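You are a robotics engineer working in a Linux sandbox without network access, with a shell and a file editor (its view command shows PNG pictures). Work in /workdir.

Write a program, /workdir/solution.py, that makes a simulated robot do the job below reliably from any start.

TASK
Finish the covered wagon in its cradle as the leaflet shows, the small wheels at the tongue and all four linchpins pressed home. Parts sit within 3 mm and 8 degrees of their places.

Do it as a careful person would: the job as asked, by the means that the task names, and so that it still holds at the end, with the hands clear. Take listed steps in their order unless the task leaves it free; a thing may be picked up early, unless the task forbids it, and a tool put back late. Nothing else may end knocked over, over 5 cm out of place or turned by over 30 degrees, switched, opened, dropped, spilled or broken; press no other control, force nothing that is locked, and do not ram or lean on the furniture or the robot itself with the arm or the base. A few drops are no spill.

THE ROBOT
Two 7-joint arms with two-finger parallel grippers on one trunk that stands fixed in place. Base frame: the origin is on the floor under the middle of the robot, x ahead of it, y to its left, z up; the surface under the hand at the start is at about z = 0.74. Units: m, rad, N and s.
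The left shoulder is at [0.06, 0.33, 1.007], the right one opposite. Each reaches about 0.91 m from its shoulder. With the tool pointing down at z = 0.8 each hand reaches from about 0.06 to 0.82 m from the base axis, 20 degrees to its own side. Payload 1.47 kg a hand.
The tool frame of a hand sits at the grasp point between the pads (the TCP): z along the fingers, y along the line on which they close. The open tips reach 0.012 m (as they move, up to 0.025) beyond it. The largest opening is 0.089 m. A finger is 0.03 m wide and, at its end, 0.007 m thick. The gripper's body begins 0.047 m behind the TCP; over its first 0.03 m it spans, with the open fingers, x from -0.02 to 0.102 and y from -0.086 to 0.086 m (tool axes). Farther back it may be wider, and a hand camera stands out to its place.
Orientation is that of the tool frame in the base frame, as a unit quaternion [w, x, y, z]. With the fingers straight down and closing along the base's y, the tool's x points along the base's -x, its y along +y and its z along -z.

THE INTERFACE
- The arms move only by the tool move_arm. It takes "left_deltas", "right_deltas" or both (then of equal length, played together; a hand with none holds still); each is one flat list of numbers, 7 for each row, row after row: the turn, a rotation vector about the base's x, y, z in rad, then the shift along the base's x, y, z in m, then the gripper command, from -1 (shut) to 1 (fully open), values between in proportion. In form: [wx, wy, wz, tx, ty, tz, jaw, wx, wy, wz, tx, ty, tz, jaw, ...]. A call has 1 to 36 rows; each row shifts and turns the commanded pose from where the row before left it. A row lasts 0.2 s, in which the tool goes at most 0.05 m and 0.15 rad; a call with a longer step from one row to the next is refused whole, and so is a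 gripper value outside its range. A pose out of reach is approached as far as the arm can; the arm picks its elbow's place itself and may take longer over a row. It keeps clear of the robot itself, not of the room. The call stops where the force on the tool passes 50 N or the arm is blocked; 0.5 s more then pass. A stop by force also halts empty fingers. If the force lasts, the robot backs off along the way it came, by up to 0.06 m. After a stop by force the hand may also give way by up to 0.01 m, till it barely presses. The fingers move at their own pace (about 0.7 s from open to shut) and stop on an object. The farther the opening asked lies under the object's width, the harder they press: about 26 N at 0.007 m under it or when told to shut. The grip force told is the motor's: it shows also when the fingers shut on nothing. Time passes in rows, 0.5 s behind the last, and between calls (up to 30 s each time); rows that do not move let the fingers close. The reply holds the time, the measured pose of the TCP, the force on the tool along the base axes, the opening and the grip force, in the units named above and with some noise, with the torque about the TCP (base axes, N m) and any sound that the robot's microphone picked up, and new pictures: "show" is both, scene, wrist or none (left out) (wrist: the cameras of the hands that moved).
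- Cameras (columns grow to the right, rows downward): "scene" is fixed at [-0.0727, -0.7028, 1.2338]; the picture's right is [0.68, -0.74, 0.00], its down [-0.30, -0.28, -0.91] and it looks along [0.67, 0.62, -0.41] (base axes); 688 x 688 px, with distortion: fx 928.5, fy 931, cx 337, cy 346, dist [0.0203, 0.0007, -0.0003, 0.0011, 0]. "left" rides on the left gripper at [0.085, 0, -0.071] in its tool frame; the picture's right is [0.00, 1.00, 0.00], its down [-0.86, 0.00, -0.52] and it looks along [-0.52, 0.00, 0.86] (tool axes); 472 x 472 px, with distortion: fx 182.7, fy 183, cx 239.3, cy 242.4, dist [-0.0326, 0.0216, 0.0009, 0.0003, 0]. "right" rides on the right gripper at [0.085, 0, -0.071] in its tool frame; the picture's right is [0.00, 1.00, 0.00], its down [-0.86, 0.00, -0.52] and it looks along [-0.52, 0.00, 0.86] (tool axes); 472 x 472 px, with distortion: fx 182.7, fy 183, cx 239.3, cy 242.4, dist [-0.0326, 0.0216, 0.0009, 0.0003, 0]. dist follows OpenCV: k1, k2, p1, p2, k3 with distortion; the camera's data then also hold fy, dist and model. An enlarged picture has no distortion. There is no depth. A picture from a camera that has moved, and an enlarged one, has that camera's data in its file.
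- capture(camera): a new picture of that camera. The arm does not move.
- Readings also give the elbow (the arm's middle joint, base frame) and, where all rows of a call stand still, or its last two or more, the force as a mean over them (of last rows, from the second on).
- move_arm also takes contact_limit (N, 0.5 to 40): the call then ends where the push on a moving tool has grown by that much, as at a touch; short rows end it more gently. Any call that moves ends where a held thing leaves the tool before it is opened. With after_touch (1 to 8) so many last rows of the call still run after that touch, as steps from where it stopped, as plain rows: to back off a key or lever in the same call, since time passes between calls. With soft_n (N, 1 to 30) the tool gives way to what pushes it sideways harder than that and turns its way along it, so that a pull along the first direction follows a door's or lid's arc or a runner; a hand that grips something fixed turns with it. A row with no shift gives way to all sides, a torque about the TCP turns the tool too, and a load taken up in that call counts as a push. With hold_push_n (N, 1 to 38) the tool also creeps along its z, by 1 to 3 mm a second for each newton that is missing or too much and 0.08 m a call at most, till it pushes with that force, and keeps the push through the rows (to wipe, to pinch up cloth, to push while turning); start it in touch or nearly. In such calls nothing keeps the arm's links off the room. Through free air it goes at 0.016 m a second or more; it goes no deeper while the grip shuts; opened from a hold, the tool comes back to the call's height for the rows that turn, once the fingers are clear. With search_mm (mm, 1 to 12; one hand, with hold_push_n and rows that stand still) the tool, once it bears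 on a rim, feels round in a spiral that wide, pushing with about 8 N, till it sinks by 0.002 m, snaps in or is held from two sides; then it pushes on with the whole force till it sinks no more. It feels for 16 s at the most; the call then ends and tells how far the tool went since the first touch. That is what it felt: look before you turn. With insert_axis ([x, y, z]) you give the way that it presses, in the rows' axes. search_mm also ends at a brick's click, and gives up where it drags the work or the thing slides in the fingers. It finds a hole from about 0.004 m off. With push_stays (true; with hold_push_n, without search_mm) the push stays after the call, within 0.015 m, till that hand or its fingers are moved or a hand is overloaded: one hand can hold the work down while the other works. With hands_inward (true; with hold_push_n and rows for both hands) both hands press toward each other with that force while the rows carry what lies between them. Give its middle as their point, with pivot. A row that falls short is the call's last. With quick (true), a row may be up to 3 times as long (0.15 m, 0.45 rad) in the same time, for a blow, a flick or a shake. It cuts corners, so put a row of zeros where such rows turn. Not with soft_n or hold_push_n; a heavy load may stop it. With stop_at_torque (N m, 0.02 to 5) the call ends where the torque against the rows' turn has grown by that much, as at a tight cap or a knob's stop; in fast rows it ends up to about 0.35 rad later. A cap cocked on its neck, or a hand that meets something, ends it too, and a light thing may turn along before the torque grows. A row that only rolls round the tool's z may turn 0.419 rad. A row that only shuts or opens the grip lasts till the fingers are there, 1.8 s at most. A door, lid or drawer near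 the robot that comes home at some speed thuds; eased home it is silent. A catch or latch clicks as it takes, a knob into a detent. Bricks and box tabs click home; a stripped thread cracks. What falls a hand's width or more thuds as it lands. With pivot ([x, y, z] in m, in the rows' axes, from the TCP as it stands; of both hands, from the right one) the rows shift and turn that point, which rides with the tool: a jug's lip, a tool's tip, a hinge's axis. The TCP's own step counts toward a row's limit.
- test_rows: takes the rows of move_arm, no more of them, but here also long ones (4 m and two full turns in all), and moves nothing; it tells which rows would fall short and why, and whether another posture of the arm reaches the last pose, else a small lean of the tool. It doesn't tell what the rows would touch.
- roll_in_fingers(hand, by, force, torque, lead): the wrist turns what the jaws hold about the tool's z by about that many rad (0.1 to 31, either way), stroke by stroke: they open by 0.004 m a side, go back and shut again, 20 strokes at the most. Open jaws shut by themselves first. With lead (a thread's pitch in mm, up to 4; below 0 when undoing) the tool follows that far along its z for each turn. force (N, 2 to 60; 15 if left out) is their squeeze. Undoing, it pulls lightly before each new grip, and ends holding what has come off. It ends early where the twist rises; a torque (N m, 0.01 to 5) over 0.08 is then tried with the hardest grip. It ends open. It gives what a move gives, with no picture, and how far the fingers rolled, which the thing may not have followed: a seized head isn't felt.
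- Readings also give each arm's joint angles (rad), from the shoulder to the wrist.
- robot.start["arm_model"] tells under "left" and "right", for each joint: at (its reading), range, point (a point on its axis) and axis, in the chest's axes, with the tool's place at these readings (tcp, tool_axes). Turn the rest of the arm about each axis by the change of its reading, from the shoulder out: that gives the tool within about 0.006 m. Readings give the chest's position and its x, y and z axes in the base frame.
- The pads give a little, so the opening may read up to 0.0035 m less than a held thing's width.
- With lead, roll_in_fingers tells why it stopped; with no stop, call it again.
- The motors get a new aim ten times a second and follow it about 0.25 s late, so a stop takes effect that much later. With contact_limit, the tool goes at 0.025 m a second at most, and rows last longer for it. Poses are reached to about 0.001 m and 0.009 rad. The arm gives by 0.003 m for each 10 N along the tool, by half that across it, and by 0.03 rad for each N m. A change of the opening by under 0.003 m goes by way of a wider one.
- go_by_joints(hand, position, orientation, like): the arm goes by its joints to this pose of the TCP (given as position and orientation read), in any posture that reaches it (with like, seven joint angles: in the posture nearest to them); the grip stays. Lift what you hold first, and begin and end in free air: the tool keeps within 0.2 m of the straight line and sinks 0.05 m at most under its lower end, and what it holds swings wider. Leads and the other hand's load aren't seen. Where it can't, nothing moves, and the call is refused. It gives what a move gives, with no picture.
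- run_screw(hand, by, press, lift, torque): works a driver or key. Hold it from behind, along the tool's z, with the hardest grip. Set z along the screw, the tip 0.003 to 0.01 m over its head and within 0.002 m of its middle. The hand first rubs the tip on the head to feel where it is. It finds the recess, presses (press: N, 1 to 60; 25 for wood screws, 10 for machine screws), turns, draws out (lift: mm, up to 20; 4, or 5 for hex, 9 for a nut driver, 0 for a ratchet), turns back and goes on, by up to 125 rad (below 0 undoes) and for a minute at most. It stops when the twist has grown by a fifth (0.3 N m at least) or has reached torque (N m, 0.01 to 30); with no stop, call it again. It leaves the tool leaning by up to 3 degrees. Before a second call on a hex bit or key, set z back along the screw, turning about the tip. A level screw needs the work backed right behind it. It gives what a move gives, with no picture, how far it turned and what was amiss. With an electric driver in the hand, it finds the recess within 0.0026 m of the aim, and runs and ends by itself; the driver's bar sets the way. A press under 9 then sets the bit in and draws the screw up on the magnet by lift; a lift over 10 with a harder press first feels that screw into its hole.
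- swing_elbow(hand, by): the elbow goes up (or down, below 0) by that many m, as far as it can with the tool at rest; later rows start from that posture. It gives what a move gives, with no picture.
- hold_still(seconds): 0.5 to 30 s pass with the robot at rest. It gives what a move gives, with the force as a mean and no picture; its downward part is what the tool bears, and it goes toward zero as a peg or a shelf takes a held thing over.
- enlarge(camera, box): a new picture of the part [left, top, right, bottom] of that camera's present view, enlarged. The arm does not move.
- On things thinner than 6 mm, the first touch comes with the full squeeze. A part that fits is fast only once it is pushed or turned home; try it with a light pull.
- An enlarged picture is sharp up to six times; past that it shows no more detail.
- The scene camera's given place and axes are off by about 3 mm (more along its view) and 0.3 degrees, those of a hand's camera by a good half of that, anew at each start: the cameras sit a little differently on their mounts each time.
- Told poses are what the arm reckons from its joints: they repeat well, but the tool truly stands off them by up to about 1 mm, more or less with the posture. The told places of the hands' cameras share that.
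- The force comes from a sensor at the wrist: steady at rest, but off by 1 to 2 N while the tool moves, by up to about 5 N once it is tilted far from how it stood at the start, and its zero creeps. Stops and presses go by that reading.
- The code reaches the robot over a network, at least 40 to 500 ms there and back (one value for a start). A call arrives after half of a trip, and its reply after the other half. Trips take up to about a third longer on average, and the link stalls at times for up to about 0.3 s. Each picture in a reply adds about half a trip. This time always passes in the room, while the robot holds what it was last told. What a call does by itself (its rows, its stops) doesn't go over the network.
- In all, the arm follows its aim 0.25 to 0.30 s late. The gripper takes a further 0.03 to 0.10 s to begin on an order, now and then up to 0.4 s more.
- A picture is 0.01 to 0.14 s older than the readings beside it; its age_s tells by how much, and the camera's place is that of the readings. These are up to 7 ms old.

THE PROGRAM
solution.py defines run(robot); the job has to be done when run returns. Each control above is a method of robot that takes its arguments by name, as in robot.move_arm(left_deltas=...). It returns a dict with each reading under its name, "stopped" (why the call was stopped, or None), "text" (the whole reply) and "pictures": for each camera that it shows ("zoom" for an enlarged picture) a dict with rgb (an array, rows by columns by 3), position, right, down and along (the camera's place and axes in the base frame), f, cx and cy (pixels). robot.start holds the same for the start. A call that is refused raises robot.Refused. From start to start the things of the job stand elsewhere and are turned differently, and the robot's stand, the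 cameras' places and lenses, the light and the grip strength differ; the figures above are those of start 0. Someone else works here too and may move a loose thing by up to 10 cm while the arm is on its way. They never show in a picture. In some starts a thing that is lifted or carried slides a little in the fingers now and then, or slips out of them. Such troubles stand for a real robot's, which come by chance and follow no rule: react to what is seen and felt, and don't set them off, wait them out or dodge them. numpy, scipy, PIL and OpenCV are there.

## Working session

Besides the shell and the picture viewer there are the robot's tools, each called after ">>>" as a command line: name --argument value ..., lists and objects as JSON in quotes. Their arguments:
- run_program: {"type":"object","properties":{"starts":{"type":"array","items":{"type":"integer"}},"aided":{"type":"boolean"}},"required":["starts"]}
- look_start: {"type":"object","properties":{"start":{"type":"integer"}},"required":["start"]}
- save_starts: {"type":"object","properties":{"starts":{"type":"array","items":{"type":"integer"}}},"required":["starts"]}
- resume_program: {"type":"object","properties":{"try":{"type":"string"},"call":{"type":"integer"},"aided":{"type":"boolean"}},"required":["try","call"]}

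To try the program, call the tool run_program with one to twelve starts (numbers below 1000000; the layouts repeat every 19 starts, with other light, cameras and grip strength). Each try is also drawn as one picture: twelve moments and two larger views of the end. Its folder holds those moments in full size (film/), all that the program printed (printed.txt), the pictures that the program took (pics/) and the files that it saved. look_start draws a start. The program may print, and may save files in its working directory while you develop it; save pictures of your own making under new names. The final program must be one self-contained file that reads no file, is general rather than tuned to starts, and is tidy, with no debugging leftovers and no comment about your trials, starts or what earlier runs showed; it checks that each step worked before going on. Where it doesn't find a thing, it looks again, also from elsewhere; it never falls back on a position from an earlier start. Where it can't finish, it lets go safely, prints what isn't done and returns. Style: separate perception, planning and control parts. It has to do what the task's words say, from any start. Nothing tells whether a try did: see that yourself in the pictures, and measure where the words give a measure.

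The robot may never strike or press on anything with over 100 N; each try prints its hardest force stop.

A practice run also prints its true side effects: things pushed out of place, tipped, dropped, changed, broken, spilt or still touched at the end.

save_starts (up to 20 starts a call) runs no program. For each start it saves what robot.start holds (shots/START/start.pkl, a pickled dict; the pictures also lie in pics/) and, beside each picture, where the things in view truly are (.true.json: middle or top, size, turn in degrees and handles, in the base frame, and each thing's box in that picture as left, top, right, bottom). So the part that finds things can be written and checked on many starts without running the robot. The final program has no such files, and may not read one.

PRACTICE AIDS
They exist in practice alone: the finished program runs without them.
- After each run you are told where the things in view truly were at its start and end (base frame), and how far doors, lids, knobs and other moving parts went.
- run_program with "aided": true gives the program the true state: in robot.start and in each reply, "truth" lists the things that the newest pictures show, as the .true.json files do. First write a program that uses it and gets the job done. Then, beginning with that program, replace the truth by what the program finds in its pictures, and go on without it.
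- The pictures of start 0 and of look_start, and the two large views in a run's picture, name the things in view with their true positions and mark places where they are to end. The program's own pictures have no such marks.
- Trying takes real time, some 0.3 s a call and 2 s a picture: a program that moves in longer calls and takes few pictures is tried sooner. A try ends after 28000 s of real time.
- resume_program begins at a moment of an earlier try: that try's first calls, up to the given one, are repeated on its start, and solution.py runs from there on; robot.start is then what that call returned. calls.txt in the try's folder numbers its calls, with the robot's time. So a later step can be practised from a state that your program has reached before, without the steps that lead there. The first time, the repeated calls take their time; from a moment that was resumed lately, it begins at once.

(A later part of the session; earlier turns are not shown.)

View /tmp/m.png

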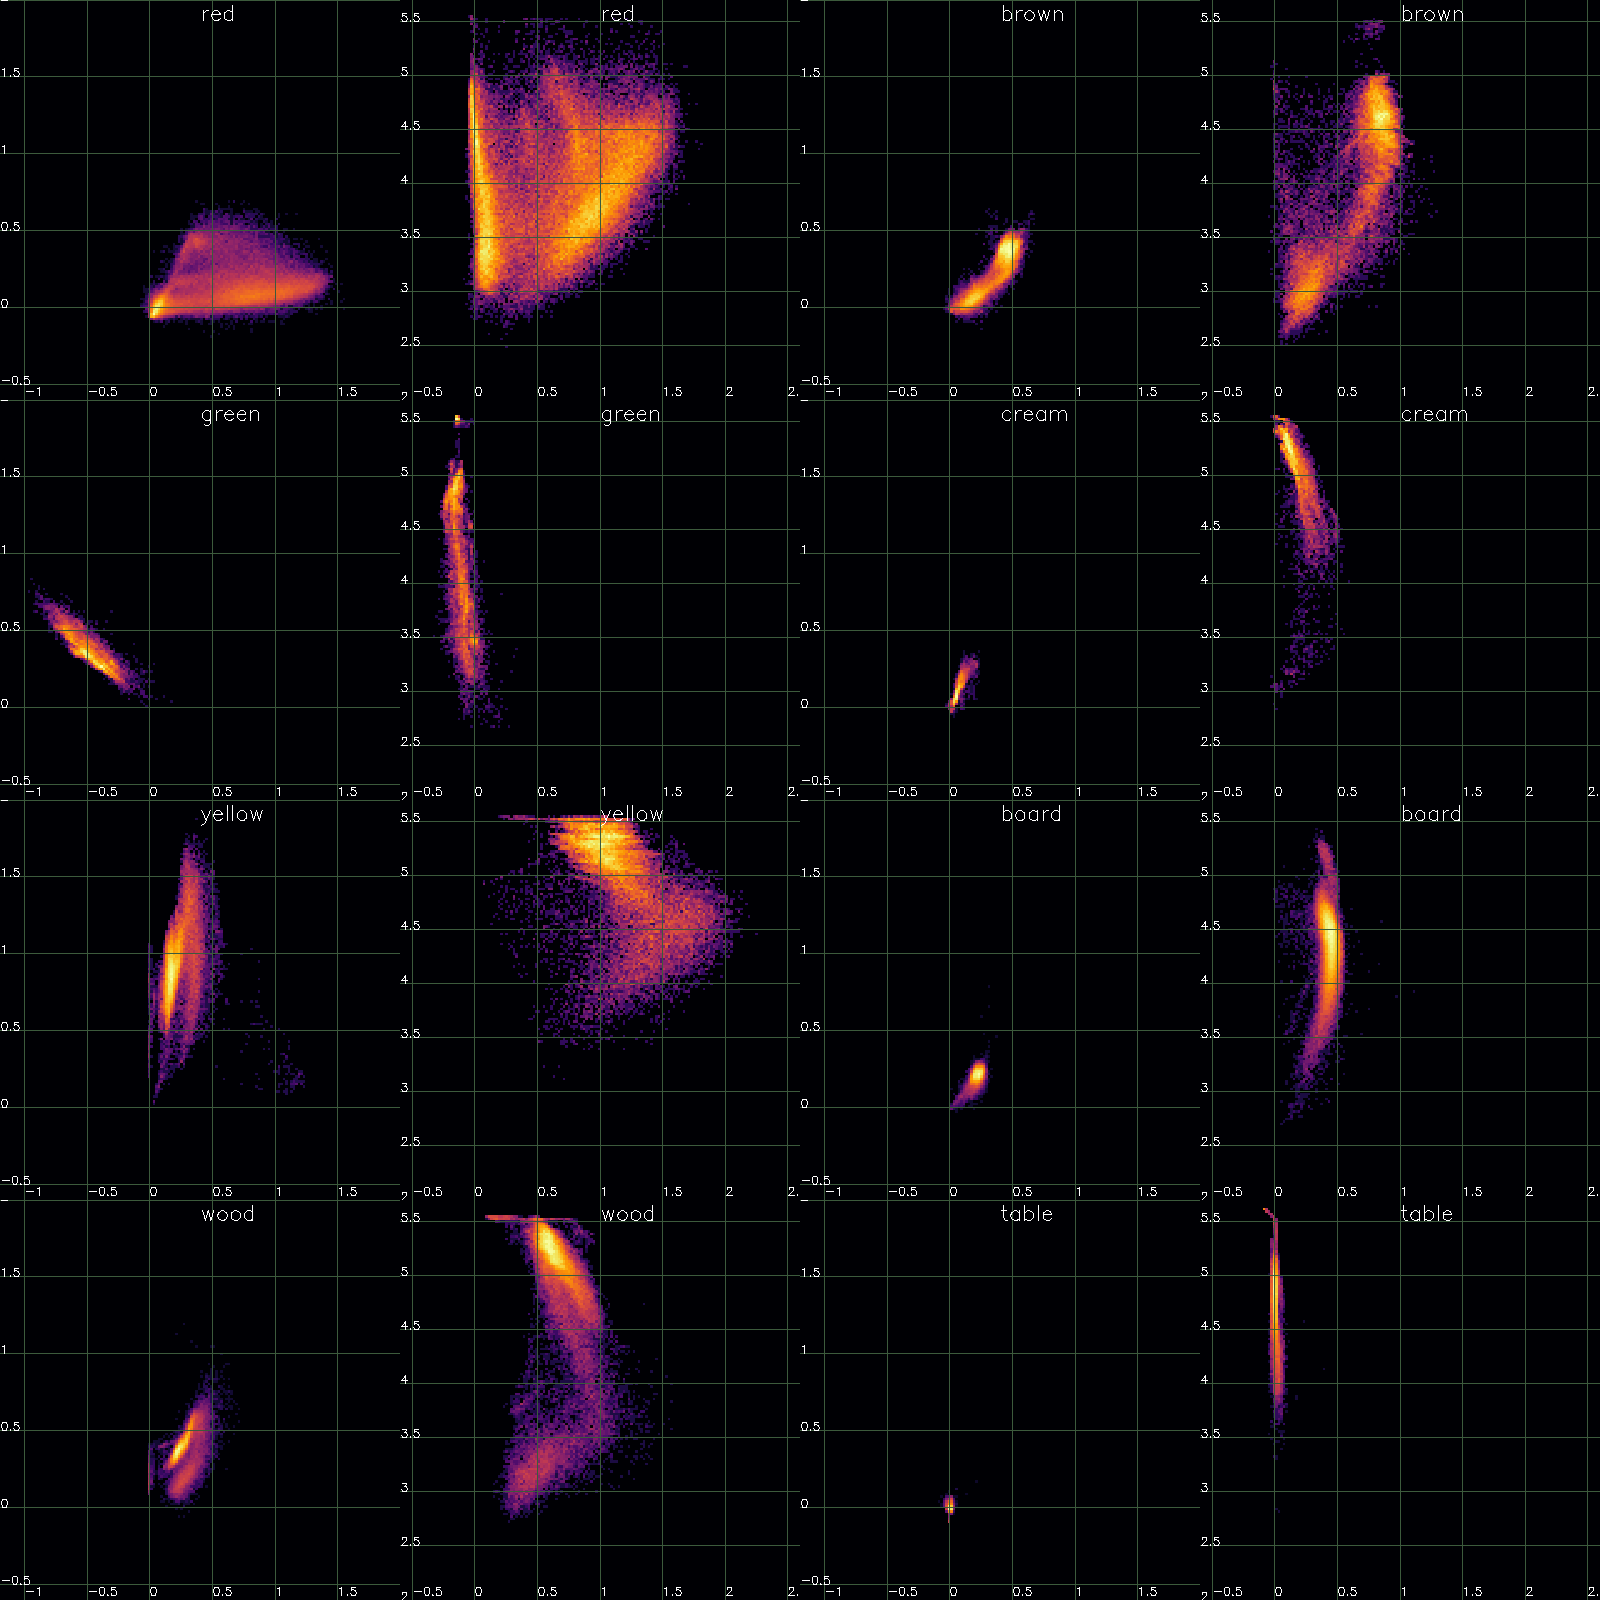

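```bash
cd /workdir; ls; ls src dev runs; wc -l src/*; cat dev/build.sh; cat src/a_geometry.py
```

```text
__pycache__
dev
dump.py
pics
runs
shots
solution.py
src
start0
dev:
C0.pkl
build.sh
dims.py
e1.py
e2.py
e3.py
e4.py
e5.py
g_over.py
kin0.py
m_finger.py
m_finger2.py
m_parts.py
m_wagon.py
meas.py
mont.py
off.py
rec.py
s1.py
show.py
t_board.py
t_cal.py
t_col.py
t_fing.py
t_wag.py
topview.py
tri.py
xlib.py

runs:
002_start0
003_start0
004_start0
005_start0
005_start12
005_start3
005_start4
006_start0
007_start0
008_start1
008_start6
008_start8
009_start0
009_start10
009_start11
009_start12
009_start13
009_start16
009_start17
009_start3
009_start4
009_start5
009_start7
009_start9

src:
a_geometry.py
b_kit.py
c_perception.py
d_planning.py
e_control.py
  189 src/a_geometry.py
  192 src/b_kit.py
  135 src/c_perception.py
  204 src/d_planning.py
   81 src/e_control.py
  801 total
#!/bin/bash
cd /workdir
cat src/*.py "$@" > solution.py
python3 -m py_compile solution.py
"""Assembles the covered wagon in its cradle, in the order of the leaflet.

The file has five parts: geometry, the model of the kit, perception, planning and control.
Lengths are in metres; the drawings of the kit are in millimetres.
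"""
import functools
import itertools

import cv2
import numpy as np
from scipy.optimize import least_squares
from scipy.spatial import ConvexHull
from scipy.spatial.transform import Rotation

MM = 0.001
DEG = np.pi / 180
EX, EY, EZ = np.eye(3)


# ======================================================================================
# Geometry
# ======================================================================================

def unit(v):
    v = np.asarray(v, float)
    return v / np.maximum(np.linalg.norm(v, axis=-1, keepdims=True), 1e-12)


def frame(rotation=None, position=(0, 0, 0)):
    pose = np.eye(4)
    if rotation is not None:
        pose[:3, :3] = rotation
    pose[:3, 3] = position
    return pose


def shift(vector):
    return frame(None, vector)


def turn(rotation_vector):
    return frame(Rotation.from_rotvec(rotation_vector).as_matrix())


def turn_about(point, rotation_vector):
    return shift(point) @ turn(rotation_vector) @ shift(-np.asarray(point))


def inverse(pose):
    return np.linalg.inv(pose)


def apply(pose, points):
    """The points moved by a pose, or by each of a stack of poses."""
    if pose.ndim > 2:
        return points @ pose[..., :3, :3].swapaxes(-1, -2) + pose[..., None, :3, 3]
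    return np.asarray(points) @ pose[:3, :3].T + pose[:3, 3]


def rotation_between(a, b):
    """Rotation vector, in base axes, that takes pose a to pose b."""
    return Rotation.from_matrix(b[:3, :3] @ a[:3, :3].T).as_rotvec()


def blend(a, b, part):
    """The pose that lies this part of the way from pose a to pose b."""
    return shift(part * (b - a)[:3, 3]) @ turn_about(a[:3, 3], part * rotation_between(a, b)) @ a


def swing(a, b):
    """Shortest rotation vector that takes direction a to direction b."""
    axis = np.cross(a, b)
    return unit(axis) * np.arctan2(np.linalg.norm(axis), np.dot(a, b))


def angle(a, b):
    return float(np.arccos(np.clip(unit(a) @ unit(b), -1, 1)))


def distance(a, b):
    return float(np.linalg.norm(np.subtract(a, b)))


def box(x, y, z):
    """Corners of a block, from its ranges in millimetres."""
    return np.array(list(itertools.product(x, y, z)), float) * MM


def lathe(profile, axis=2, at=(0, 0, 0), sides=32):
    """Corners of a turned piece, from (radius, height) pairs in millimetres."""
    a = np.arange(sides) * 2 * np.pi / sides
    rings = [np.c_[r * np.cos(a), r * np.sin(a), np.full(sides, h)] for r, h in profile]
    return (np.roll(np.vstack(rings), axis - 2, axis=1) + at) * MM


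def ring(radius, at, normal, squeeze=1.0, sides=32):
    """A round line on a flat face: the rim of a hole or a change of colour."""
    normal = np.asarray(normal, float)
    points = lathe([(radius, 0)], int(np.argmax(np.abs(normal))), sides=sides) * [squeeze, 1, 1]
    return np.vstack([points, points[:1]]) + np.multiply(at, MM), np.tile(normal, (sides + 1, 1))


def cloud(solids, spacing):
    """Points all over the surface of convex solids, their corners among them."""
    points = []
    for corners in solids:
        for triangle in corners[ConvexHull(corners).simplices]:
            count = int(np.linalg.norm(triangle - triangle[[1, 2, 0]], axis=1).max() / spacing * 2) + 1
            weights = [(i, j, count - i - j) for i in range(count + 1) for j in range(count + 1 - i)]
            points.append(np.array(weights) @ triangle / count)
    points = np.vstack(points)
    points = points[np.argsort(-np.abs(points - points.mean(0)).sum(1))]
    kept = np.unique(np.floor(points / spacing), axis=0, return_index=True)[1]
    return np.vstack([points[kept], *solids])


class Shape:
    """Convex solids and lines on them, sampled along every edge that a camera could see.

    Blanks are solids that only hide things. Of a dark shape only the outline shows.
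    """

    def __init__(self, solids, lines=(), blanks=(), spacing=0.001, dark=False):
        self.solids, self.spacing, self.dark = list(solids) + list(blanks), spacing, dark
        self.corners = np.vstack(self.solids)
        self.planes = []
        edges = []
        for index, corners in enumerate(self.solids):
            hull = ConvexHull(corners)
            self.planes.append(np.unique(hull.equations.round(7), axis=0))
            if index < len(solids):
                edges += self._hull_edges(hull)
        for points, normals in lines:
            edges += [(points[k], points[k + 1], normals[k], normals[k], True) for k in range(len(points) - 1)]
        start, end, face_a, face_b, sharp = (np.array(column) for column in zip(*edges))
        length = np.linalg.norm(end - start, axis=1)
        count = np.maximum(1, np.round(length / spacing)).astype(int)
        edge = np.repeat(np.arange(len(count)), count)
        part = np.concatenate([(np.arange(n) + 0.5) / n for n in count])[:, None]
        self.points = start[edge] * (1 - part) + end[edge] * part
        self.tangents = unit(end - start)[edge]
        self.face_a, self.face_b, self.sharp = face_a[edge], face_b[edge], sharp[edge]
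        self.weights = (length / count / spacing)[edge]
        self.bounds = [(c.mean(0), np.linalg.norm(c - c.mean(0), axis=1).max()) for c in self.solids]
        self.middle = (self.corners.min(0) + self.corners.max(0)) / 2
        self.radius = np.linalg.norm(self.corners - self.middle, axis=1).max()

    @staticmethod
    def _hull_edges(hull):
        normals = hull.equations[:, :3]
        edges = []
        for face, (corners, others) in enumerate(zip(hull.simplices, hull.neighbors)):
            for k, other in enumerate(others):
                cosine = normals[face] @ normals[other]
                if other > face and cosine < 1 - 1e-7:
                    a, b = hull.points[np.delete(corners, k)]
                    edges.append((a, b, normals[face], normals[other], cosine < np.cos(50 * DEG)))
        return edges

    def hides(self, points, eye, slack=0.0003):
        """Which of the points lie behind or in this shape as seen from the eye (all in its frame)."""
        hidden = np.zeros(len(points), bool)
        rays = eye - points
        squares = np.maximum((rays ** 2).sum(1), 1e-12)
        for planes, (centre, radius) in zip(self.planes, self.bounds):
            along = np.clip(((centre - points) * rays).sum(1) / squares, 0, 1)
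            near = ~hidden & (((points + along[:, None] * rays - centre) ** 2).sum(1) < radius ** 2)
            if near.any():
                height = points[near] @ planes[:, :3].T + planes[:, 3] + slack
                rate = rays[near] @ planes[:, :3].T
                crossing = -height / np.where(np.abs(rate) < 1e-12, 1e-12, rate)
                enter = np.where(rate < 0, crossing, 0).max(1).clip(0)
                leave = np.where(rate >= 0, crossing, 1).min(1).clip(None, 1)
                hidden[near] = enter < leave
        return hidden

    def edges_seen(self, eye):
        """Indices of the edge samples that show from the eye, given in the shape's frame."""
        view = unit(eye - self.points)
        a, b = (self.face_a * view).sum(1), (self.face_b * view).sum(1)
        chosen = np.flatnonzero(((a > 0) != (b > 0)) | (self.sharp & (np.minimum(a, b) > 0.12)))
        chosen = chosen[~self.hides(self.points[chosen], eye, 0.0001)]
        if self.dark:
            chosen = chosen[~self.hides(self.points[chosen], 2 * self.points[chosen] - eye, 0.00002)]
        return chosen

    def gap(self, points):
        """A lower bound of each point's distance from the shape, negative inside it."""
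        return np.min([(points @ p[:, :3].T + p[:, 3]).max(-1) for p in self.planes], axis=0)
```

```bash
cd /workdir; cat src/b_kit.py
```

```text
# ======================================================================================
# The kit, the bench and the gripper
# ======================================================================================

TABLE = 0.74
BOARD_THICKNESS = 0.009
BENCH = ((-0.24, 0.55), (-0.575, 0.575))   # x and y from the cradle; a wall or a machine may adjoin
WIDEST = 0.0889
MIRROR = np.array([1, -1, 1])


class Kind:
    """A sort of loose part.

    rests: the direction of the part that points up in each way that it can lie, by the number
    of times that it must be set down again on its way to the wagon.
    grips: closing axis, width, and the points of the part that the pads should cover.
    twins: the turns that leave it looking the same.
    """

    def __init__(self, name, shape, paint, rests, grips, twins, is_round=False):
        self.name, self.shape, self.paint = name, shape, paint
        self.rests, self.grips, self.twins, self.is_round = rests, grips, np.array(twins), is_round

    def resting(self, up, spot, heading=0.0):
        """Pose in which the part lies on a level spot, its middle over it."""
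        tip_over = turn(swing(up, EZ) if up[2] > -1 else np.pi * EX)
        pose = turn(heading * EZ) @ tip_over @ shift(-self.shape.middle)
        return shift(spot - EZ * self.lowest(pose)) @ pose

    def lowest(self, pose):
        return apply(pose, self.shape.corners)[:, 2].min()

    def centre(self, pose):
        return apply(pose, self.shape.middle)


def line_between(a, b):
    return np.linspace(a, b, 9) * MM


SPINS = [turn(k * 15 * DEG * EZ) for k in range(24)]


def make_wheel(name, radius):
    shape = Shape([lathe([(radius, -4), (radius, 4)], sides=48), lathe([(11, -7), (11, 7)])],
                  [ring(r, (0, 0, k * z), (0, 0, k)) for k in (-1, 1) for r, z in ((6.3, 7), (radius - 5.5, 4))])
    grips = [(EX, 2 * radius * MM, line_between((0, 0, -4), (0, 0, 4)))]
    return Kind(name, shape, "red", [(EY, 0), (EZ, 0)], grips,
                SPINS + [spin @ turn(np.pi * EX) for spin in SPINS], True)


def make_pin():
    shape = Shape([lathe([(6, 14), (6, 25.2), (5.5, 26.5), (4.2, 27)]),
                   lathe([(1, 0), (1.9, 1.5), (1.9, 14)], sides=16)], spacing=0.0005)
    grips = [(EX, 0.012, line_between((0, 0, 17), (0, 0, 25)))]
    return Kind("linchpin", shape, "yellow", [(EZ, 0), (EY, 0), (-EZ, 1)], grips, SPINS, True)


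def make_barrel():
    shape = Shape([lathe([(9.7, 0), (11.1, 6.5), (11.5, 14), (11.1, 21.5), (9.7, 28)]),
                   lathe([(11.5, 5.2), (11.5, 6.6)]), lathe([(11.5, 21.4), (11.5, 22.8)])],
                  [ring(2.85, (0, 0, 0), -EZ)], spacing=0.0007)
    grips = [(EX, 0.023, line_between((0, 0, 12), (0, 0, 22)))]
    return Kind("barrel", shape, "brown", [(EZ, 0), (EY, 0), (-EZ, 1)], grips, SPINS, True)


def make_seat():
    shape = Shape([box((-23, 23), (-10.6, 11), (0, 16)), box((-25, 25), (-12.6, 12), (16, 20)),
                   box((-25, 25), (7.6, 12), (20, 36))], [ring(2.85, (x, 0, 0), -EZ) for x in (-14, 14)])
    ends = np.vstack([line_between((0, -8, 18), (0, 10, 18)), line_between((0, 10, 18), (0, 10, 28))])
    grips = [(EX, 0.05, ends), (EY, 0.0246, line_between((-10, 0, 18), (10, 0, 18)))]
    return Kind("seat", shape, "green", [(EZ, 0), (-EY, 0), (EY, 0), (EX, 0), (-EX, 0)], grips, [np.eye(4)])


def make_hood():
    a = np.linspace(0, np.pi, 25)
    across, up = np.r_[27, 27 * np.cos(a), -27], np.r_[9, 33 + 27 * np.sin(a), 9]
    normals = np.c_[np.r_[1, np.cos(a), -1], 0 * up, np.r_[0, np.sin(a), 0]]

    def section(y):
        return np.c_[across, np.full(len(up), y), up] * MM

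    shape = Shape([np.vstack([section(-46), section(46)]), box((-20.75, 20.75), (-40.5, 40.5), (0, 9))],
                  [ring(17, (0, k * 46, 34), k * EY, 0.8) for k in (-1, 1)]
                  + [(section(k * y), normals) for k in (-1, 1) for y in (12, 15.2, 38.8, 42)], spacing=0.002)
    grips = [(EX, 0.054, line_between((0, y - 8, 20), (0, y + 8, 30))) for y in (0, -24, 24)]
    grips += [(EZ, 0.06, line_between((0, y - 8, 30), (0, y + 8, 30))) for y in (0, -24, 24)]
    return Kind("hood", shape, "cream", [(EZ, 0), (EY, 0), (EX, 1), (-EZ, 1)], grips,
                [np.eye(4), turn(np.pi * EZ)])


SMALL_WHEEL, LARGE_WHEEL = make_wheel("small wheel", 22.5), make_wheel("large wheel", 27.5)
PIN, BARREL, SEAT, HOOD = make_pin(), make_barrel(), make_seat(), make_hood()
KINDS = (HOOD, SEAT, LARGE_WHEEL, SMALL_WHEEL, BARREL, PIN)

# The wagon's frame: on the table under the cradle's middle, x away from the tongue.
AXLES = ((-50, 45), (45, 50))
PIN_HOLE = 53.6
PEGS = ((-63, -14), (-63, 14), (82, -14), (82, 14))


def make_body():
    solids = [box((-79.9, 97.7), (-26.9, 26.9), (62, 67.9)),
              box((-39.9, 51.8), (-26.9, -21.8), (67.9, 89.7)), box((-39.9, 51.8), (21.8, 26.9), (67.9, 89.7)),
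              box((-39.9, -35), (-21.8, 21.8), (67.9, 89.7)), box((47, 51.8), (-21.8, 21.8), (67.9, 89.7)),
              box((-119.8, -50), (-3.8, 3.8), (47, 51.9)), box((-107.8, -102.2), (-21.8, 21.8), (51.9, 56.8))]
    solids += [lathe([(2.5, 68), (2.5, 75.4), (1.9, 76)], at=(x, y, 0), sides=16) for x, y in PEGS]
    lines = []
    a = np.arange(17) * np.pi / 8
    dx, dy = 2.2 * np.cos(a), 2.2 * np.sin(a)
    dz = np.sqrt(36 - dx ** 2)
    for x, z in AXLES:
        solids += [lathe([(4.7, -63), (6, -61.7), (6, 61.7), (4.7, 63)], 1, (x, 0, z)),
                   box((x - 7, x + 7), (-31, 31), (z - 6, 62))]
        lines += [(np.c_[x + dx, y + dy, z + dz] * MM, np.c_[dx, 0 * a, dz] / 6) for y in (-PIN_HOLE, PIN_HOLE)]
    return Shape(solids, lines)


def make_board(side):
    """A board with its pin block and its two wheel stands, which lie on the wagon's side of it."""
    solids = [box((-95, 95), (-100, 100), (0, 9)), box((-50, 50), (0, 24), (9, 26)),
              box((-72, -24), (60, 80), (9, 17)), box((16, 68), (60, 80), (9, 17))]
    solids = [corners * [1, -side, 1] for corners in solids]
    return Shape(solids[:2], [ring(2.3, (x, -side * 12, 26), EZ) for x in (-28, 28)], solids[2:], spacing=0.002)


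BODY = make_body()
CRADLE = Shape([box((-85, 85), (-65, 65), (0, 10))] + [box((-20, 10), (27.6 * k, 35.4 * k), (10, 82)) for k in (-1, 1)],
               blanks=[box((-38, 38), (-27, 27), (10, 62))], spacing=0.002)
BOARDS = {side: make_board(side) for side in (-1, 1)}
LEAFLET = Shape([np.vstack([box((0, 190), (-210, 210), (0,)), box((140, 144), (-210, 210), (265,))])], spacing=0.005)


class Place:
    """Where a part belongs on the wagon, the direction in which it goes on, and how far."""

    def __init__(self, name, kind, position, rotation=(0, 0, 0), way=-EZ, stroke=8):
        self.name, self.kind, self.way, self.stroke = name, kind, np.asarray(way), stroke * MM
        self.pose = shift(np.multiply(position, MM)) @ turn(rotation)


def make_places():
    places = []
    for side, name in ((-1, "left"), (1, "right")):
        for (x, z), end, wheel in zip(AXLES, ("front", "rear"), (SMALL_WHEEL, LARGE_WHEEL)):
            places.append(Place(f"{name} {end} wheel", wheel, (x, side * 38.5, z), np.pi / 2 * EX, -side * EY, 31.5))
        for (x, z), end in zip(AXLES, ("front", "rear")):
            places.append(Place(f"{name} {end} linchpin", PIN, (x, side * PIN_HOLE, z - 8), stroke=14))
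    places += [Place(f"{name} barrel", BARREL, (82, y, 68)) for name, y in (("left", -14), ("right", 14))]
    places.append(Place("seat", SEAT, (-63, 0, 68), -np.pi / 2 * EZ))
    places.append(Place("hood", HOOD, (6, 0, 81), np.pi / 2 * EZ, stroke=9))
    return places


PLACES = make_places()


def fingertip(opening):
    """How far the tips reach beyond the TCP; the fingers swing on parallel links."""
    return np.sqrt(0.055 ** 2 - (opening / 2 - 0.009) ** 2) - 0.03004


def finger_solids(opening):
    """The blades of the fingers, and their thicker ends behind them, in the tool's frame."""
    y, z = opening / 2 / MM, fingertip(opening) / MM
    solids = [box((-16, 16), (y, y + 6.2), (z - 38, z)), box((-16, 16), (y + 6, y + 11.7), (z - 38, z - 19))]
    return solids + [corners * MIRROR for corners in solids]


def hand_solids(opening):
    """The rest of the gripper: knuckles, housing, camera and wrist."""
    y, z = opening / 2 / MM, fingertip(opening) / MM
    knuckle = np.vstack([box((-14, 14), (y + 3, y + 13), (z - 38,)), box((-10, 10), (y, y + 34), (z - 58,)),
                         box((-10, 10), (y, y + 38), (z - 70,)), box((-10, 10), (20, 48), (-98,))])
    housing = np.vstack([box((-20, 20), (-36, 36), (-47,)), box((-26, 30), (-46, 46), (-77,)),
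                         lathe([(42, -150)], sides=12)])
    camera = np.vstack([box((70, 102), (-16, 16), (-90, -57)), box((35,), (-6, 6), (-132, -115))])
    return [knuckle, knuckle * MIRROR, housing, camera, box((-58, -30), (-22, 22), (-128, -88)),
            lathe([(45, -150), (45, -240)], sides=12)]


@functools.lru_cache(maxsize=64)
def gripper_shape(opening):
    """The fingers as the hand's camera sees them, past their rounded corners."""
    y, z = opening / 2 / MM, fingertip(opening) / MM
    finger = [box((-14.6, 13.2), (y, y + 1.1), (z - 33, z - 1.4)), box((-17, 17), (y + 1.1, y + 6), (z - 38, z - 4.1))]
    back = box((-16, 16), (y + 6, y + 11.7), (z - 40, z - 20.3))
    return Shape(finger + [corners * MIRROR for corners in finger],
                 blanks=[back, back * MIRROR] + hand_solids(opening)[:3], dark=True)
```

```bash
cd /workdir; cat src/c_perception.py; cat src/d_planning.py
```

```text
# ======================================================================================
# Perception
# ======================================================================================

def camera_pose(picture):
    axes = np.transpose([picture[key] for key in ("right", "down", "along")])
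    return frame(Rotation.from_matrix(axes).as_matrix(), picture["position"])


class View:
    """One picture of a hand's camera, with the gripper that stands in its way."""

    def __init__(self, picture, correction, tool, opening):
        self.camera = camera_pose(picture) @ correction
        self.eye, self.focal = self.camera[:3, 3], picture["f"]
        self.lens = np.array([[self.focal, 0, picture["cx"]], [0, self.focal, picture["cy"]], [0, 0, 1]])
        self.matrix = self.lens @ inverse(self.camera)[:3]
        self.gripper = (gripper_shape(round(opening, 4)), tool)
        self.rgb = cv2.GaussianBlur(picture["rgb"].astype(np.float32), (0, 0), 0.8)
        self.size = len(self.rgb)
        gx, gy = (cv2.Scharr(self.rgb, -1, *order, scale=1 / 32) for order in ((1, 0), (0, 1)))
        level = cv2.dilate(self.rgb.max(2), np.ones((9, 9), np.uint8)) + 15
        self.structure = np.dstack([(a * b).mean(2) / level ** 2 for a, b in ((gx, gx), (gx, gy), (gy, gy))])

    def project(self, points):
        """Pixels and depths of points."""
        seen = points @ self.matrix[:, :3].T + self.matrix[:, 3]
        depth = np.maximum(seen[..., 2], 1e-3)
        return seen[..., :2] / depth[..., None], depth

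    def spot(self, pixel, height):
        """The point at this height that shows at the pixel."""
        ray = self.camera[:3, :3] @ np.linalg.solve(self.lens, [*pixel, 1])
        return self.eye + ray * (height - self.eye[2]) / min(ray[2], -1e-3)

    def shows(self, points, screens=()):
        """Which points lie in the picture and behind none of the screens, given as (shape, pose)."""
        pixels = self.project(points)[0]
        shown = ((pixels > 2) & (pixels < self.size - 3)).all(1)
        for shape, pose in screens:
            back = inverse(pose)
            shown[shown] = ~shape.hides(apply(back, points[shown]), apply(back, self.eye))
        return shown

    def crossings(self, pixels, normals, reach):
        """Offsets and strengths (0 to 1) of the edges that cross each line through a pixel along its normal."""
        steps = np.arange(-reach - 1, reach + 2)
        grid = (pixels[:, None] + steps[:, None] * normals[:, None]).astype(np.float32)
        xx, xy, yy = np.moveaxis(cv2.remap(self.structure, grid, None, cv2.INTER_LINEAR), 2, 0)
        across = xx * normals[:, :1] ** 2 + 2 * xy * normals[:, :1] * normals[:, 1:] + yy * normals[:, 1:] ** 2
        slope = np.sqrt(np.maximum(across, 0))
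        before, here, after = slope[:, :-2], slope[:, 1:-1], slope[:, 2:]
        energy = np.maximum(0, across - 4 * (xx + yy - across))[:, 1:-1] * ((here >= before) & (here > after))
        nudge = np.clip((after - before) / np.maximum(4 * here - 2 * before - 2 * after, 1e-9), -0.5, 0.5)
        return steps[1:-1] + nudge, energy / (energy + 0.03 ** 2)


class Edges:
    """The edges that a shape should show in a view, and the edges that the picture has near them."""

    def __init__(self, shape, pose, view, screens, reach):
        index = shape.edges_seen(apply(inverse(pose), view.eye))
        self.scale = view.focal / view.project(apply(pose, shape.middle))[1]
        stride = max(1, int(2 / (shape.spacing * self.scale)), len(index) // 900)
        index = index[::stride]
        if shape is not view.gripper[0]:
            screens = [*screens, view.gripper]
        self.index = index = index[view.shows(apply(pose, shape.points[index]), screens)]
        points = apply(pose, shape.points[index])
        self.pixels, depth = view.project(points)
        rates = (view.matrix[:2, :3] - self.pixels[:, :, None] * view.matrix[2, :3]) / depth[:, None, None]
        along = (rates @ (shape.tangents[index] @ pose[:3, :3].T)[:, :, None])[..., 0]
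        normals = unit(along[:, ::-1] * (1, -1))
        self.lengths = shape.weights[index] * shape.spacing * stride * np.linalg.norm(along, axis=1) / self.scale
        by_shift = (normals[:, None] @ rates)[:, 0]
        self.rates = np.hstack([by_shift, np.cross(points - apply(pose, shape.middle), by_shift)])
        self.offsets = self.strengths = np.zeros((0, 1))
        if len(index):
            self.offsets, self.strengths = view.crossings(self.pixels, normals, int(min(reach * self.scale, 80)) + 2)

    def matches(self, motion, blur):
        """For each edge point after the motion: how well it is met, its miss, and the miss to be expected."""
        sigma = np.hypot(blur * self.scale, 0.6)
        misses = self.offsets - (self.rates @ motion)[:, None]
        votes = self.strengths ** 2 * np.exp(-0.5 * (misses / sigma) ** 2)
        return votes.max(1), (votes * misses).sum(1) / (votes.sum(1) + 1e-9), sigma


class Fit:
    """Where a shape was found: its pose, the share of its edges that were met, and their length."""

    def __init__(self, pose, support, length):
        self.pose, self.support, self.length = pose, support, length


def leeway(shifts, turns, axes=np.eye(3), pivot=(0, 0, 0)):
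    """Stiffness that ties a fit to its first guess.

    The spreads (mm, degrees) hold along the given axes, for a pivot at this offset from the shape's middle.
    """
    spreads = np.r_[np.ones(3) * shifts * MM, np.ones(3) * turns * DEG]
    lever = np.block([[axes.T, axes.T @ np.cross(pivot, np.eye(3))], [np.zeros((3, 3)), axes.T]])
    return lever.T @ np.diag(spreads ** -2.0) @ lever


def fit(shape, guess, views, stiffness, reach, finest, screens=(), start=None):
    """Moves a shape until its edges lie on those of the pictures, looking ever less far for them."""
    pose = guess if start is None else start
    levels = max(2, int(np.log(reach / finest) / np.log(1.7)) + 2)
    for blur in np.geomspace(reach, finest, levels):
        sets = [Edges(shape, pose, view, screens, 3 * blur) for view in views]
        middle = apply(pose, shape.middle)
        strayed = np.r_[middle - apply(guess, shape.middle), rotation_between(guess, pose)]
        motion = np.zeros(6)
        for _ in range(5):
            curvature, pull = stiffness.copy(), -stiffness @ (strayed + motion)
            for edges in sets:
                met, miss, sigma = edges.matches(motion, blur)
                weights = edges.lengths / 0.003 * met / sigma ** 2
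                curvature += edges.rates.T @ (edges.rates * weights[:, None])
                pull += edges.rates.T @ (weights * miss)
            motion += np.linalg.solve(curvature, pull)
        pose = shift(motion[:3]) @ turn_about(middle, motion[3:]) @ pose
    length = sum(edges.lengths.sum() for edges in sets)
    met = sum(edges.lengths @ edges.matches(motion, finest)[0] for edges in sets)
    return Fit(pose, met / max(length, 1e-6), length)


def camera_correction(view):
    """How the camera truly sits on its mount, from an uncorrected view of the open fingers; and the fit."""
    shape, tool = view.gripper
    found = fit(shape, tool, [view], leeway(2, 0.15, pivot=view.eye - apply(tool, shape.middle)), 0.003, 0.0001)
    return inverse(view.camera) @ tool @ inverse(found.pose) @ view.camera, found


# ======================================================================================
# Planning
# ======================================================================================

CARRY = TABLE + 0.125      # the hand and its load travel above this height
STEEPEST = 70 * DEG        # lean of the tool from straight down
PICK_GAP, RELEASE_GAP = 0.005, 0.002
DOWN = frame(np.diag([-1, 1, -1]))


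def looking(position, heading=0.0, lean=0.0):
    """Tool pose with the fingers down, or leaning ahead, and the camera looking along the heading."""
    return shift(position) @ turn(heading * EZ) @ turn(-lean * EY) @ DOWN


@functools.lru_cache(maxsize=64)
def gripper_points(opening):
    """Points on the fingers and on the rest of the gripper."""
    fingers = Shape(finger_solids(opening), spacing=0.003)
    return np.vstack([fingers.points, fingers.corners]), cloud(hand_solids(opening), 0.014)


def outline(opening, kind=None, held=None):
    """Points on the gripper and on what it holds, in the tool's frame."""
    points = list(gripper_points(round(opening, 3)))
    if kind:
        points.append(apply(held, cloud(kind.shape.solids, 0.005)))
    return np.vstack(points)


class Relief:
    """Height of the things on the bench. What stays over it can come and go straight from above."""

    CELL = 0.0005

    def __init__(self, cradle, things):
        self.origin = cradle[:2, 3] + (-0.35, -0.7)
        self.heights = np.full((1600, 2800), TABLE, np.float32)
        self.sides = cradle[1, 3] + np.array(BENCH[1])
        first, last = ((self.sides - self.origin[1]) / self.CELL).astype(int)
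        self.heights[:, :first] = self.heights[:, last:] = 2 * TABLE
        self.grown = {}
        for shape, pose in things:
            for corners, planes in zip(shape.solids, shape.planes):
                self._draw(apply(pose, corners), planes @ inverse(pose))

    def _draw(self, corners, planes):
        cells = (corners[:, :2] - self.origin) / self.CELL
        low = np.clip(cells.min(0), 0, self.heights.shape).astype(int)
        high = np.clip(cells.max(0) + 2, 0, self.heights.shape).astype(int)
        if (high <= low).any():
            return
        inside = np.zeros(high - low, np.uint8)
        cv2.fillConvexPoly(inside, cv2.convexHull(np.round(cells - low).astype(np.int32)[:, ::-1].copy()), 1)
        x, y = (self.origin[k] + np.arange(low[k], high[k]) * self.CELL for k in (0, 1))
        top = np.full(inside.shape, corners[:, 2].max())
        for a, b, c, d in planes[planes[:, 2] > 0.1]:
            top = np.minimum(top, -(a * x[:, None] + b * y + d) / c)
        patch = self.heights[low[0]:high[0], low[1]:high[1]]
        np.maximum(patch, top, out=patch, where=inside > 0)

    def height(self, points, margin):
        """The greatest height within the margin of each point."""
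        if margin not in self.grown:
            step = max(1, int(margin / self.CELL / 5))
            coarse = cv2.dilate(self.heights, np.ones((step, step), np.uint8))[::step, ::step]
            size = 2 * round(margin / self.CELL / step) + 1
            disc = cv2.getStructuringElement(cv2.MORPH_ELLIPSE, (size, size))
            self.grown[margin] = cv2.dilate(np.ascontiguousarray(coarse), disc), step * self.CELL
        heights, cell = self.grown[margin]
        i, j = (np.clip((points[..., k] - self.origin[k]) / cell + 0.5, 0, heights.shape[k] - 1).astype(int)
                for k in (0, 1))
        return heights[i, j]

    def clearance(self, points, margin):
        """How far each set of points could sink before it comes within the margin of something."""
        return (points[..., 2] - self.height(points, margin)).min(-1)

    def raised(self, pose, points):
        """The pose lifted to where the points are free to travel."""
        placed = apply(pose, points)
        rise = max(0, CARRY - placed[:, 2].min(), min(0.2, 0.025 - self.clearance(placed, 0.02)))
        return shift(rise * EZ) @ pose


class Arm:
    """Kinematics of one arm, for many postures at once."""

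    TWISTS = (0.0, -0.8, 0.8)      # settings of the spare third joint

    def __init__(self, start, name):
        model = start["arm_model"][name]
        chest = frame(np.transpose(start["chest axes"]), start["chest position"])
        self.rest, self.limits = np.array(model["at"]), np.array(model["range"])
        self.points = apply(chest, model["point"])
        self.axes = unit(model["axis"] @ chest[:3, :3].T)
        self.tool = chest @ frame(Rotation.from_matrix(np.transpose(model["tool_axes"])).as_matrix(), model["tcp"])
        self.screws = np.zeros((7, 4, 4))
        for screw, point, axis in zip(self.screws, self.points, self.axes):
            screw[:3, :3], screw[:3, 3] = np.cross(np.eye(3), axis), np.cross(point, axis)

    def chain(self, joints):
        """Tool poses, and a point and the direction of each joint's axis."""
        pose = np.tile(np.eye(4), (len(joints), 1, 1))
        points, axes = [], []
        for point, axis, screw, by in zip(self.points, self.axes, self.screws, (joints - self.rest).T):
            points.append(pose[:, :3, :3] @ point + pose[:, :3, 3])
            axes.append(pose[:, :3, :3] @ axis)
            by = by[:, None, None]
            pose = pose @ (np.eye(4) + np.sin(by) * screw + (1 - np.cos(by)) * (screw @ screw))
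        return pose @ self.tool, np.stack(points, 1), np.stack(axes, 1)

    def seeds(self, poses, twist):
        ahead = poses[:, :3, 3] - 0.25 * poses[:, :3, 2] - self.points[0]
        joints = np.tile([0, 0.1, twist, 1.6, 0, 1.3, 0], (len(poses), 1))
        joints[:, 0] = np.arctan2(ahead[:, 1], ahead[:, 0]) * self.axes[0, 2] - twist
        return joints

    def solve(self, poses, joints):
        """Joints that reach the poses, found from the given ones, and whether they do."""
        joints = joints.copy()
        for _ in range(25):
            tool, points, axes = self.chain(joints)
            error = np.hstack([(poses - tool)[:, :3, 3], 0.25 * (poses - tool)[:, :3, 2]])
            if np.abs(error).max() < 1e-5:
                break
            rates = np.dstack([np.cross(axes, tool[:, None, :3, 3] - points),
                               0.25 * np.cross(axes, tool[:, None, :3, 2])])
            rates[:, (2, 6)] = 0
            step = np.linalg.solve(rates @ rates.swapaxes(1, 2) + 2e-4 * np.eye(7), rates @ error[..., None])[..., 0]
            joints += step / np.maximum(1, 2.5 * np.abs(step).max(1, keepdims=True))
        now, wanted = tool[:, :3, 0], poses[:, :3, 0]
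        joints[:, 6] += np.arctan2((np.cross(now, wanted) * axes[:, 6]).sum(1), (now * wanted).sum(1))
        joints[:, 6] = (joints[:, 6] + np.pi) % (2 * np.pi) - np.pi
        return joints, np.abs(error).max(1) < 0.001

    def strain(self, joints):
        """A cost that grows toward the joints' limits and toward postures that move badly."""
        tool, points, axes = self.chain(joints)
        rates = np.dstack([np.cross(axes, tool[:, None, :3, 3] - points), 0.25 * axes])
        agility = np.linalg.svd(rates, compute_uv=False)[:, -1]
        room = np.minimum(joints - self.limits[:, 0], self.limits[:, 1] - joints).min(1)
        cost = 3 * np.maximum(0, 0.6 - room) + 30 * np.maximum(0, 0.08 - agility) + 0.3 * np.abs(joints[:, 2])
        return np.where((room > 0.25) & (agility > 0.035), cost, np.inf)

    def links(self, joints):
        """Points along the forearm, from the elbow to the wrist, and then down the tool."""
        tool, points, _ = self.chain(joints)
        forearm = np.linspace(points[:, 3], points[:, 5], 6, axis=1)
        return np.hstack([forearm, apply(tool, np.array([[0, 0, -0.2], [0, 0, -0.1], [0.04, 0, -0.04]]))])


class Space:
    """What one arm may do among the things on the bench and beside the other, resting arm."""

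    def __init__(self, arm, relief, other_links):
        self.arm, self.relief, self.other_links = arm, relief, other_links

    def room(self, joints):
        """How much the arm's links have to spare in each posture."""
        links = self.arm.links(joints)
        forearm = links[:, :6]
        beside = np.minimum(forearm[..., 1] - self.relief.sides[0], self.relief.sides[1] - forearm[..., 1])
        return np.min([self.relief.clearance(forearm, 0.07) - 0.075,
                       (beside - np.linspace(0.125, 0.08, 6)).min(1),
                       np.linalg.norm(links[:, 5:, :2] - self.arm.points[0, :2], axis=2).min(1) - 0.17,
                       np.linalg.norm(links[:, :, None] - self.other_links, axis=3).min((1, 2)) - 0.17], axis=0)

    def postures(self, poses, rises=0.0):
        """The best joints for each pose raised by its rise, such that the arm can also sink to it; and their cost."""
        count = len(self.arm.TWISTS)
        above = poses.copy()
        above[:, 2, 3] += rises
        joints = np.vstack([self.arm.seeds(poses, twist) for twist in self.arm.TWISTS])
        cost = np.zeros(len(joints))
        for level in (poses, above):
            joints, reached = self.arm.solve(np.tile(level, (count, 1, 1)), joints)
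            room = self.room(joints)
            cost = np.maximum(cost, np.where(reached & (room > 0), self.arm.strain(joints), np.inf)
                              + 20 * np.maximum(0, 0.03 - room))
        best = cost.reshape(count, -1).argmin(0) * len(poses) + np.arange(len(poses))
        return joints[best], cost[best]

    def route(self, start, goal, points):
        """Postures to pass through, the goal last, that keep the arm and the points on its tool clear."""
        def spare(postures):
            path = np.vstack([np.linspace(a, b, 16) for a, b in zip(postures, postures[1:])])
            clear = self.relief.clearance(apply(self.arm.chain(path)[0], points), 0.012) - 0.012
            return np.minimum(clear, self.room(path) + 0.015)

        routes = [[start, goal]]
        middle = (start + goal) / 2
        for rise, back in ((0.05, 0), (0.12, 0.05), (0.2, 0.12)):
            poses = shift((-back, 0, rise)) @ self.arm.chain(np.array([start, middle, goal]))[0]
            (first, between, last), reached = self.arm.solve(poses, np.array([start, middle, goal]))
            if reached.all():
                routes += [[start, between, goal], [start, first, between, last, goal]]
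        for postures in routes:
            spares = spare(postures)
            if spares.min() >= min(0, spares[0], spares[-1]) - 0.002:
                return postures[1:]
        return None
```

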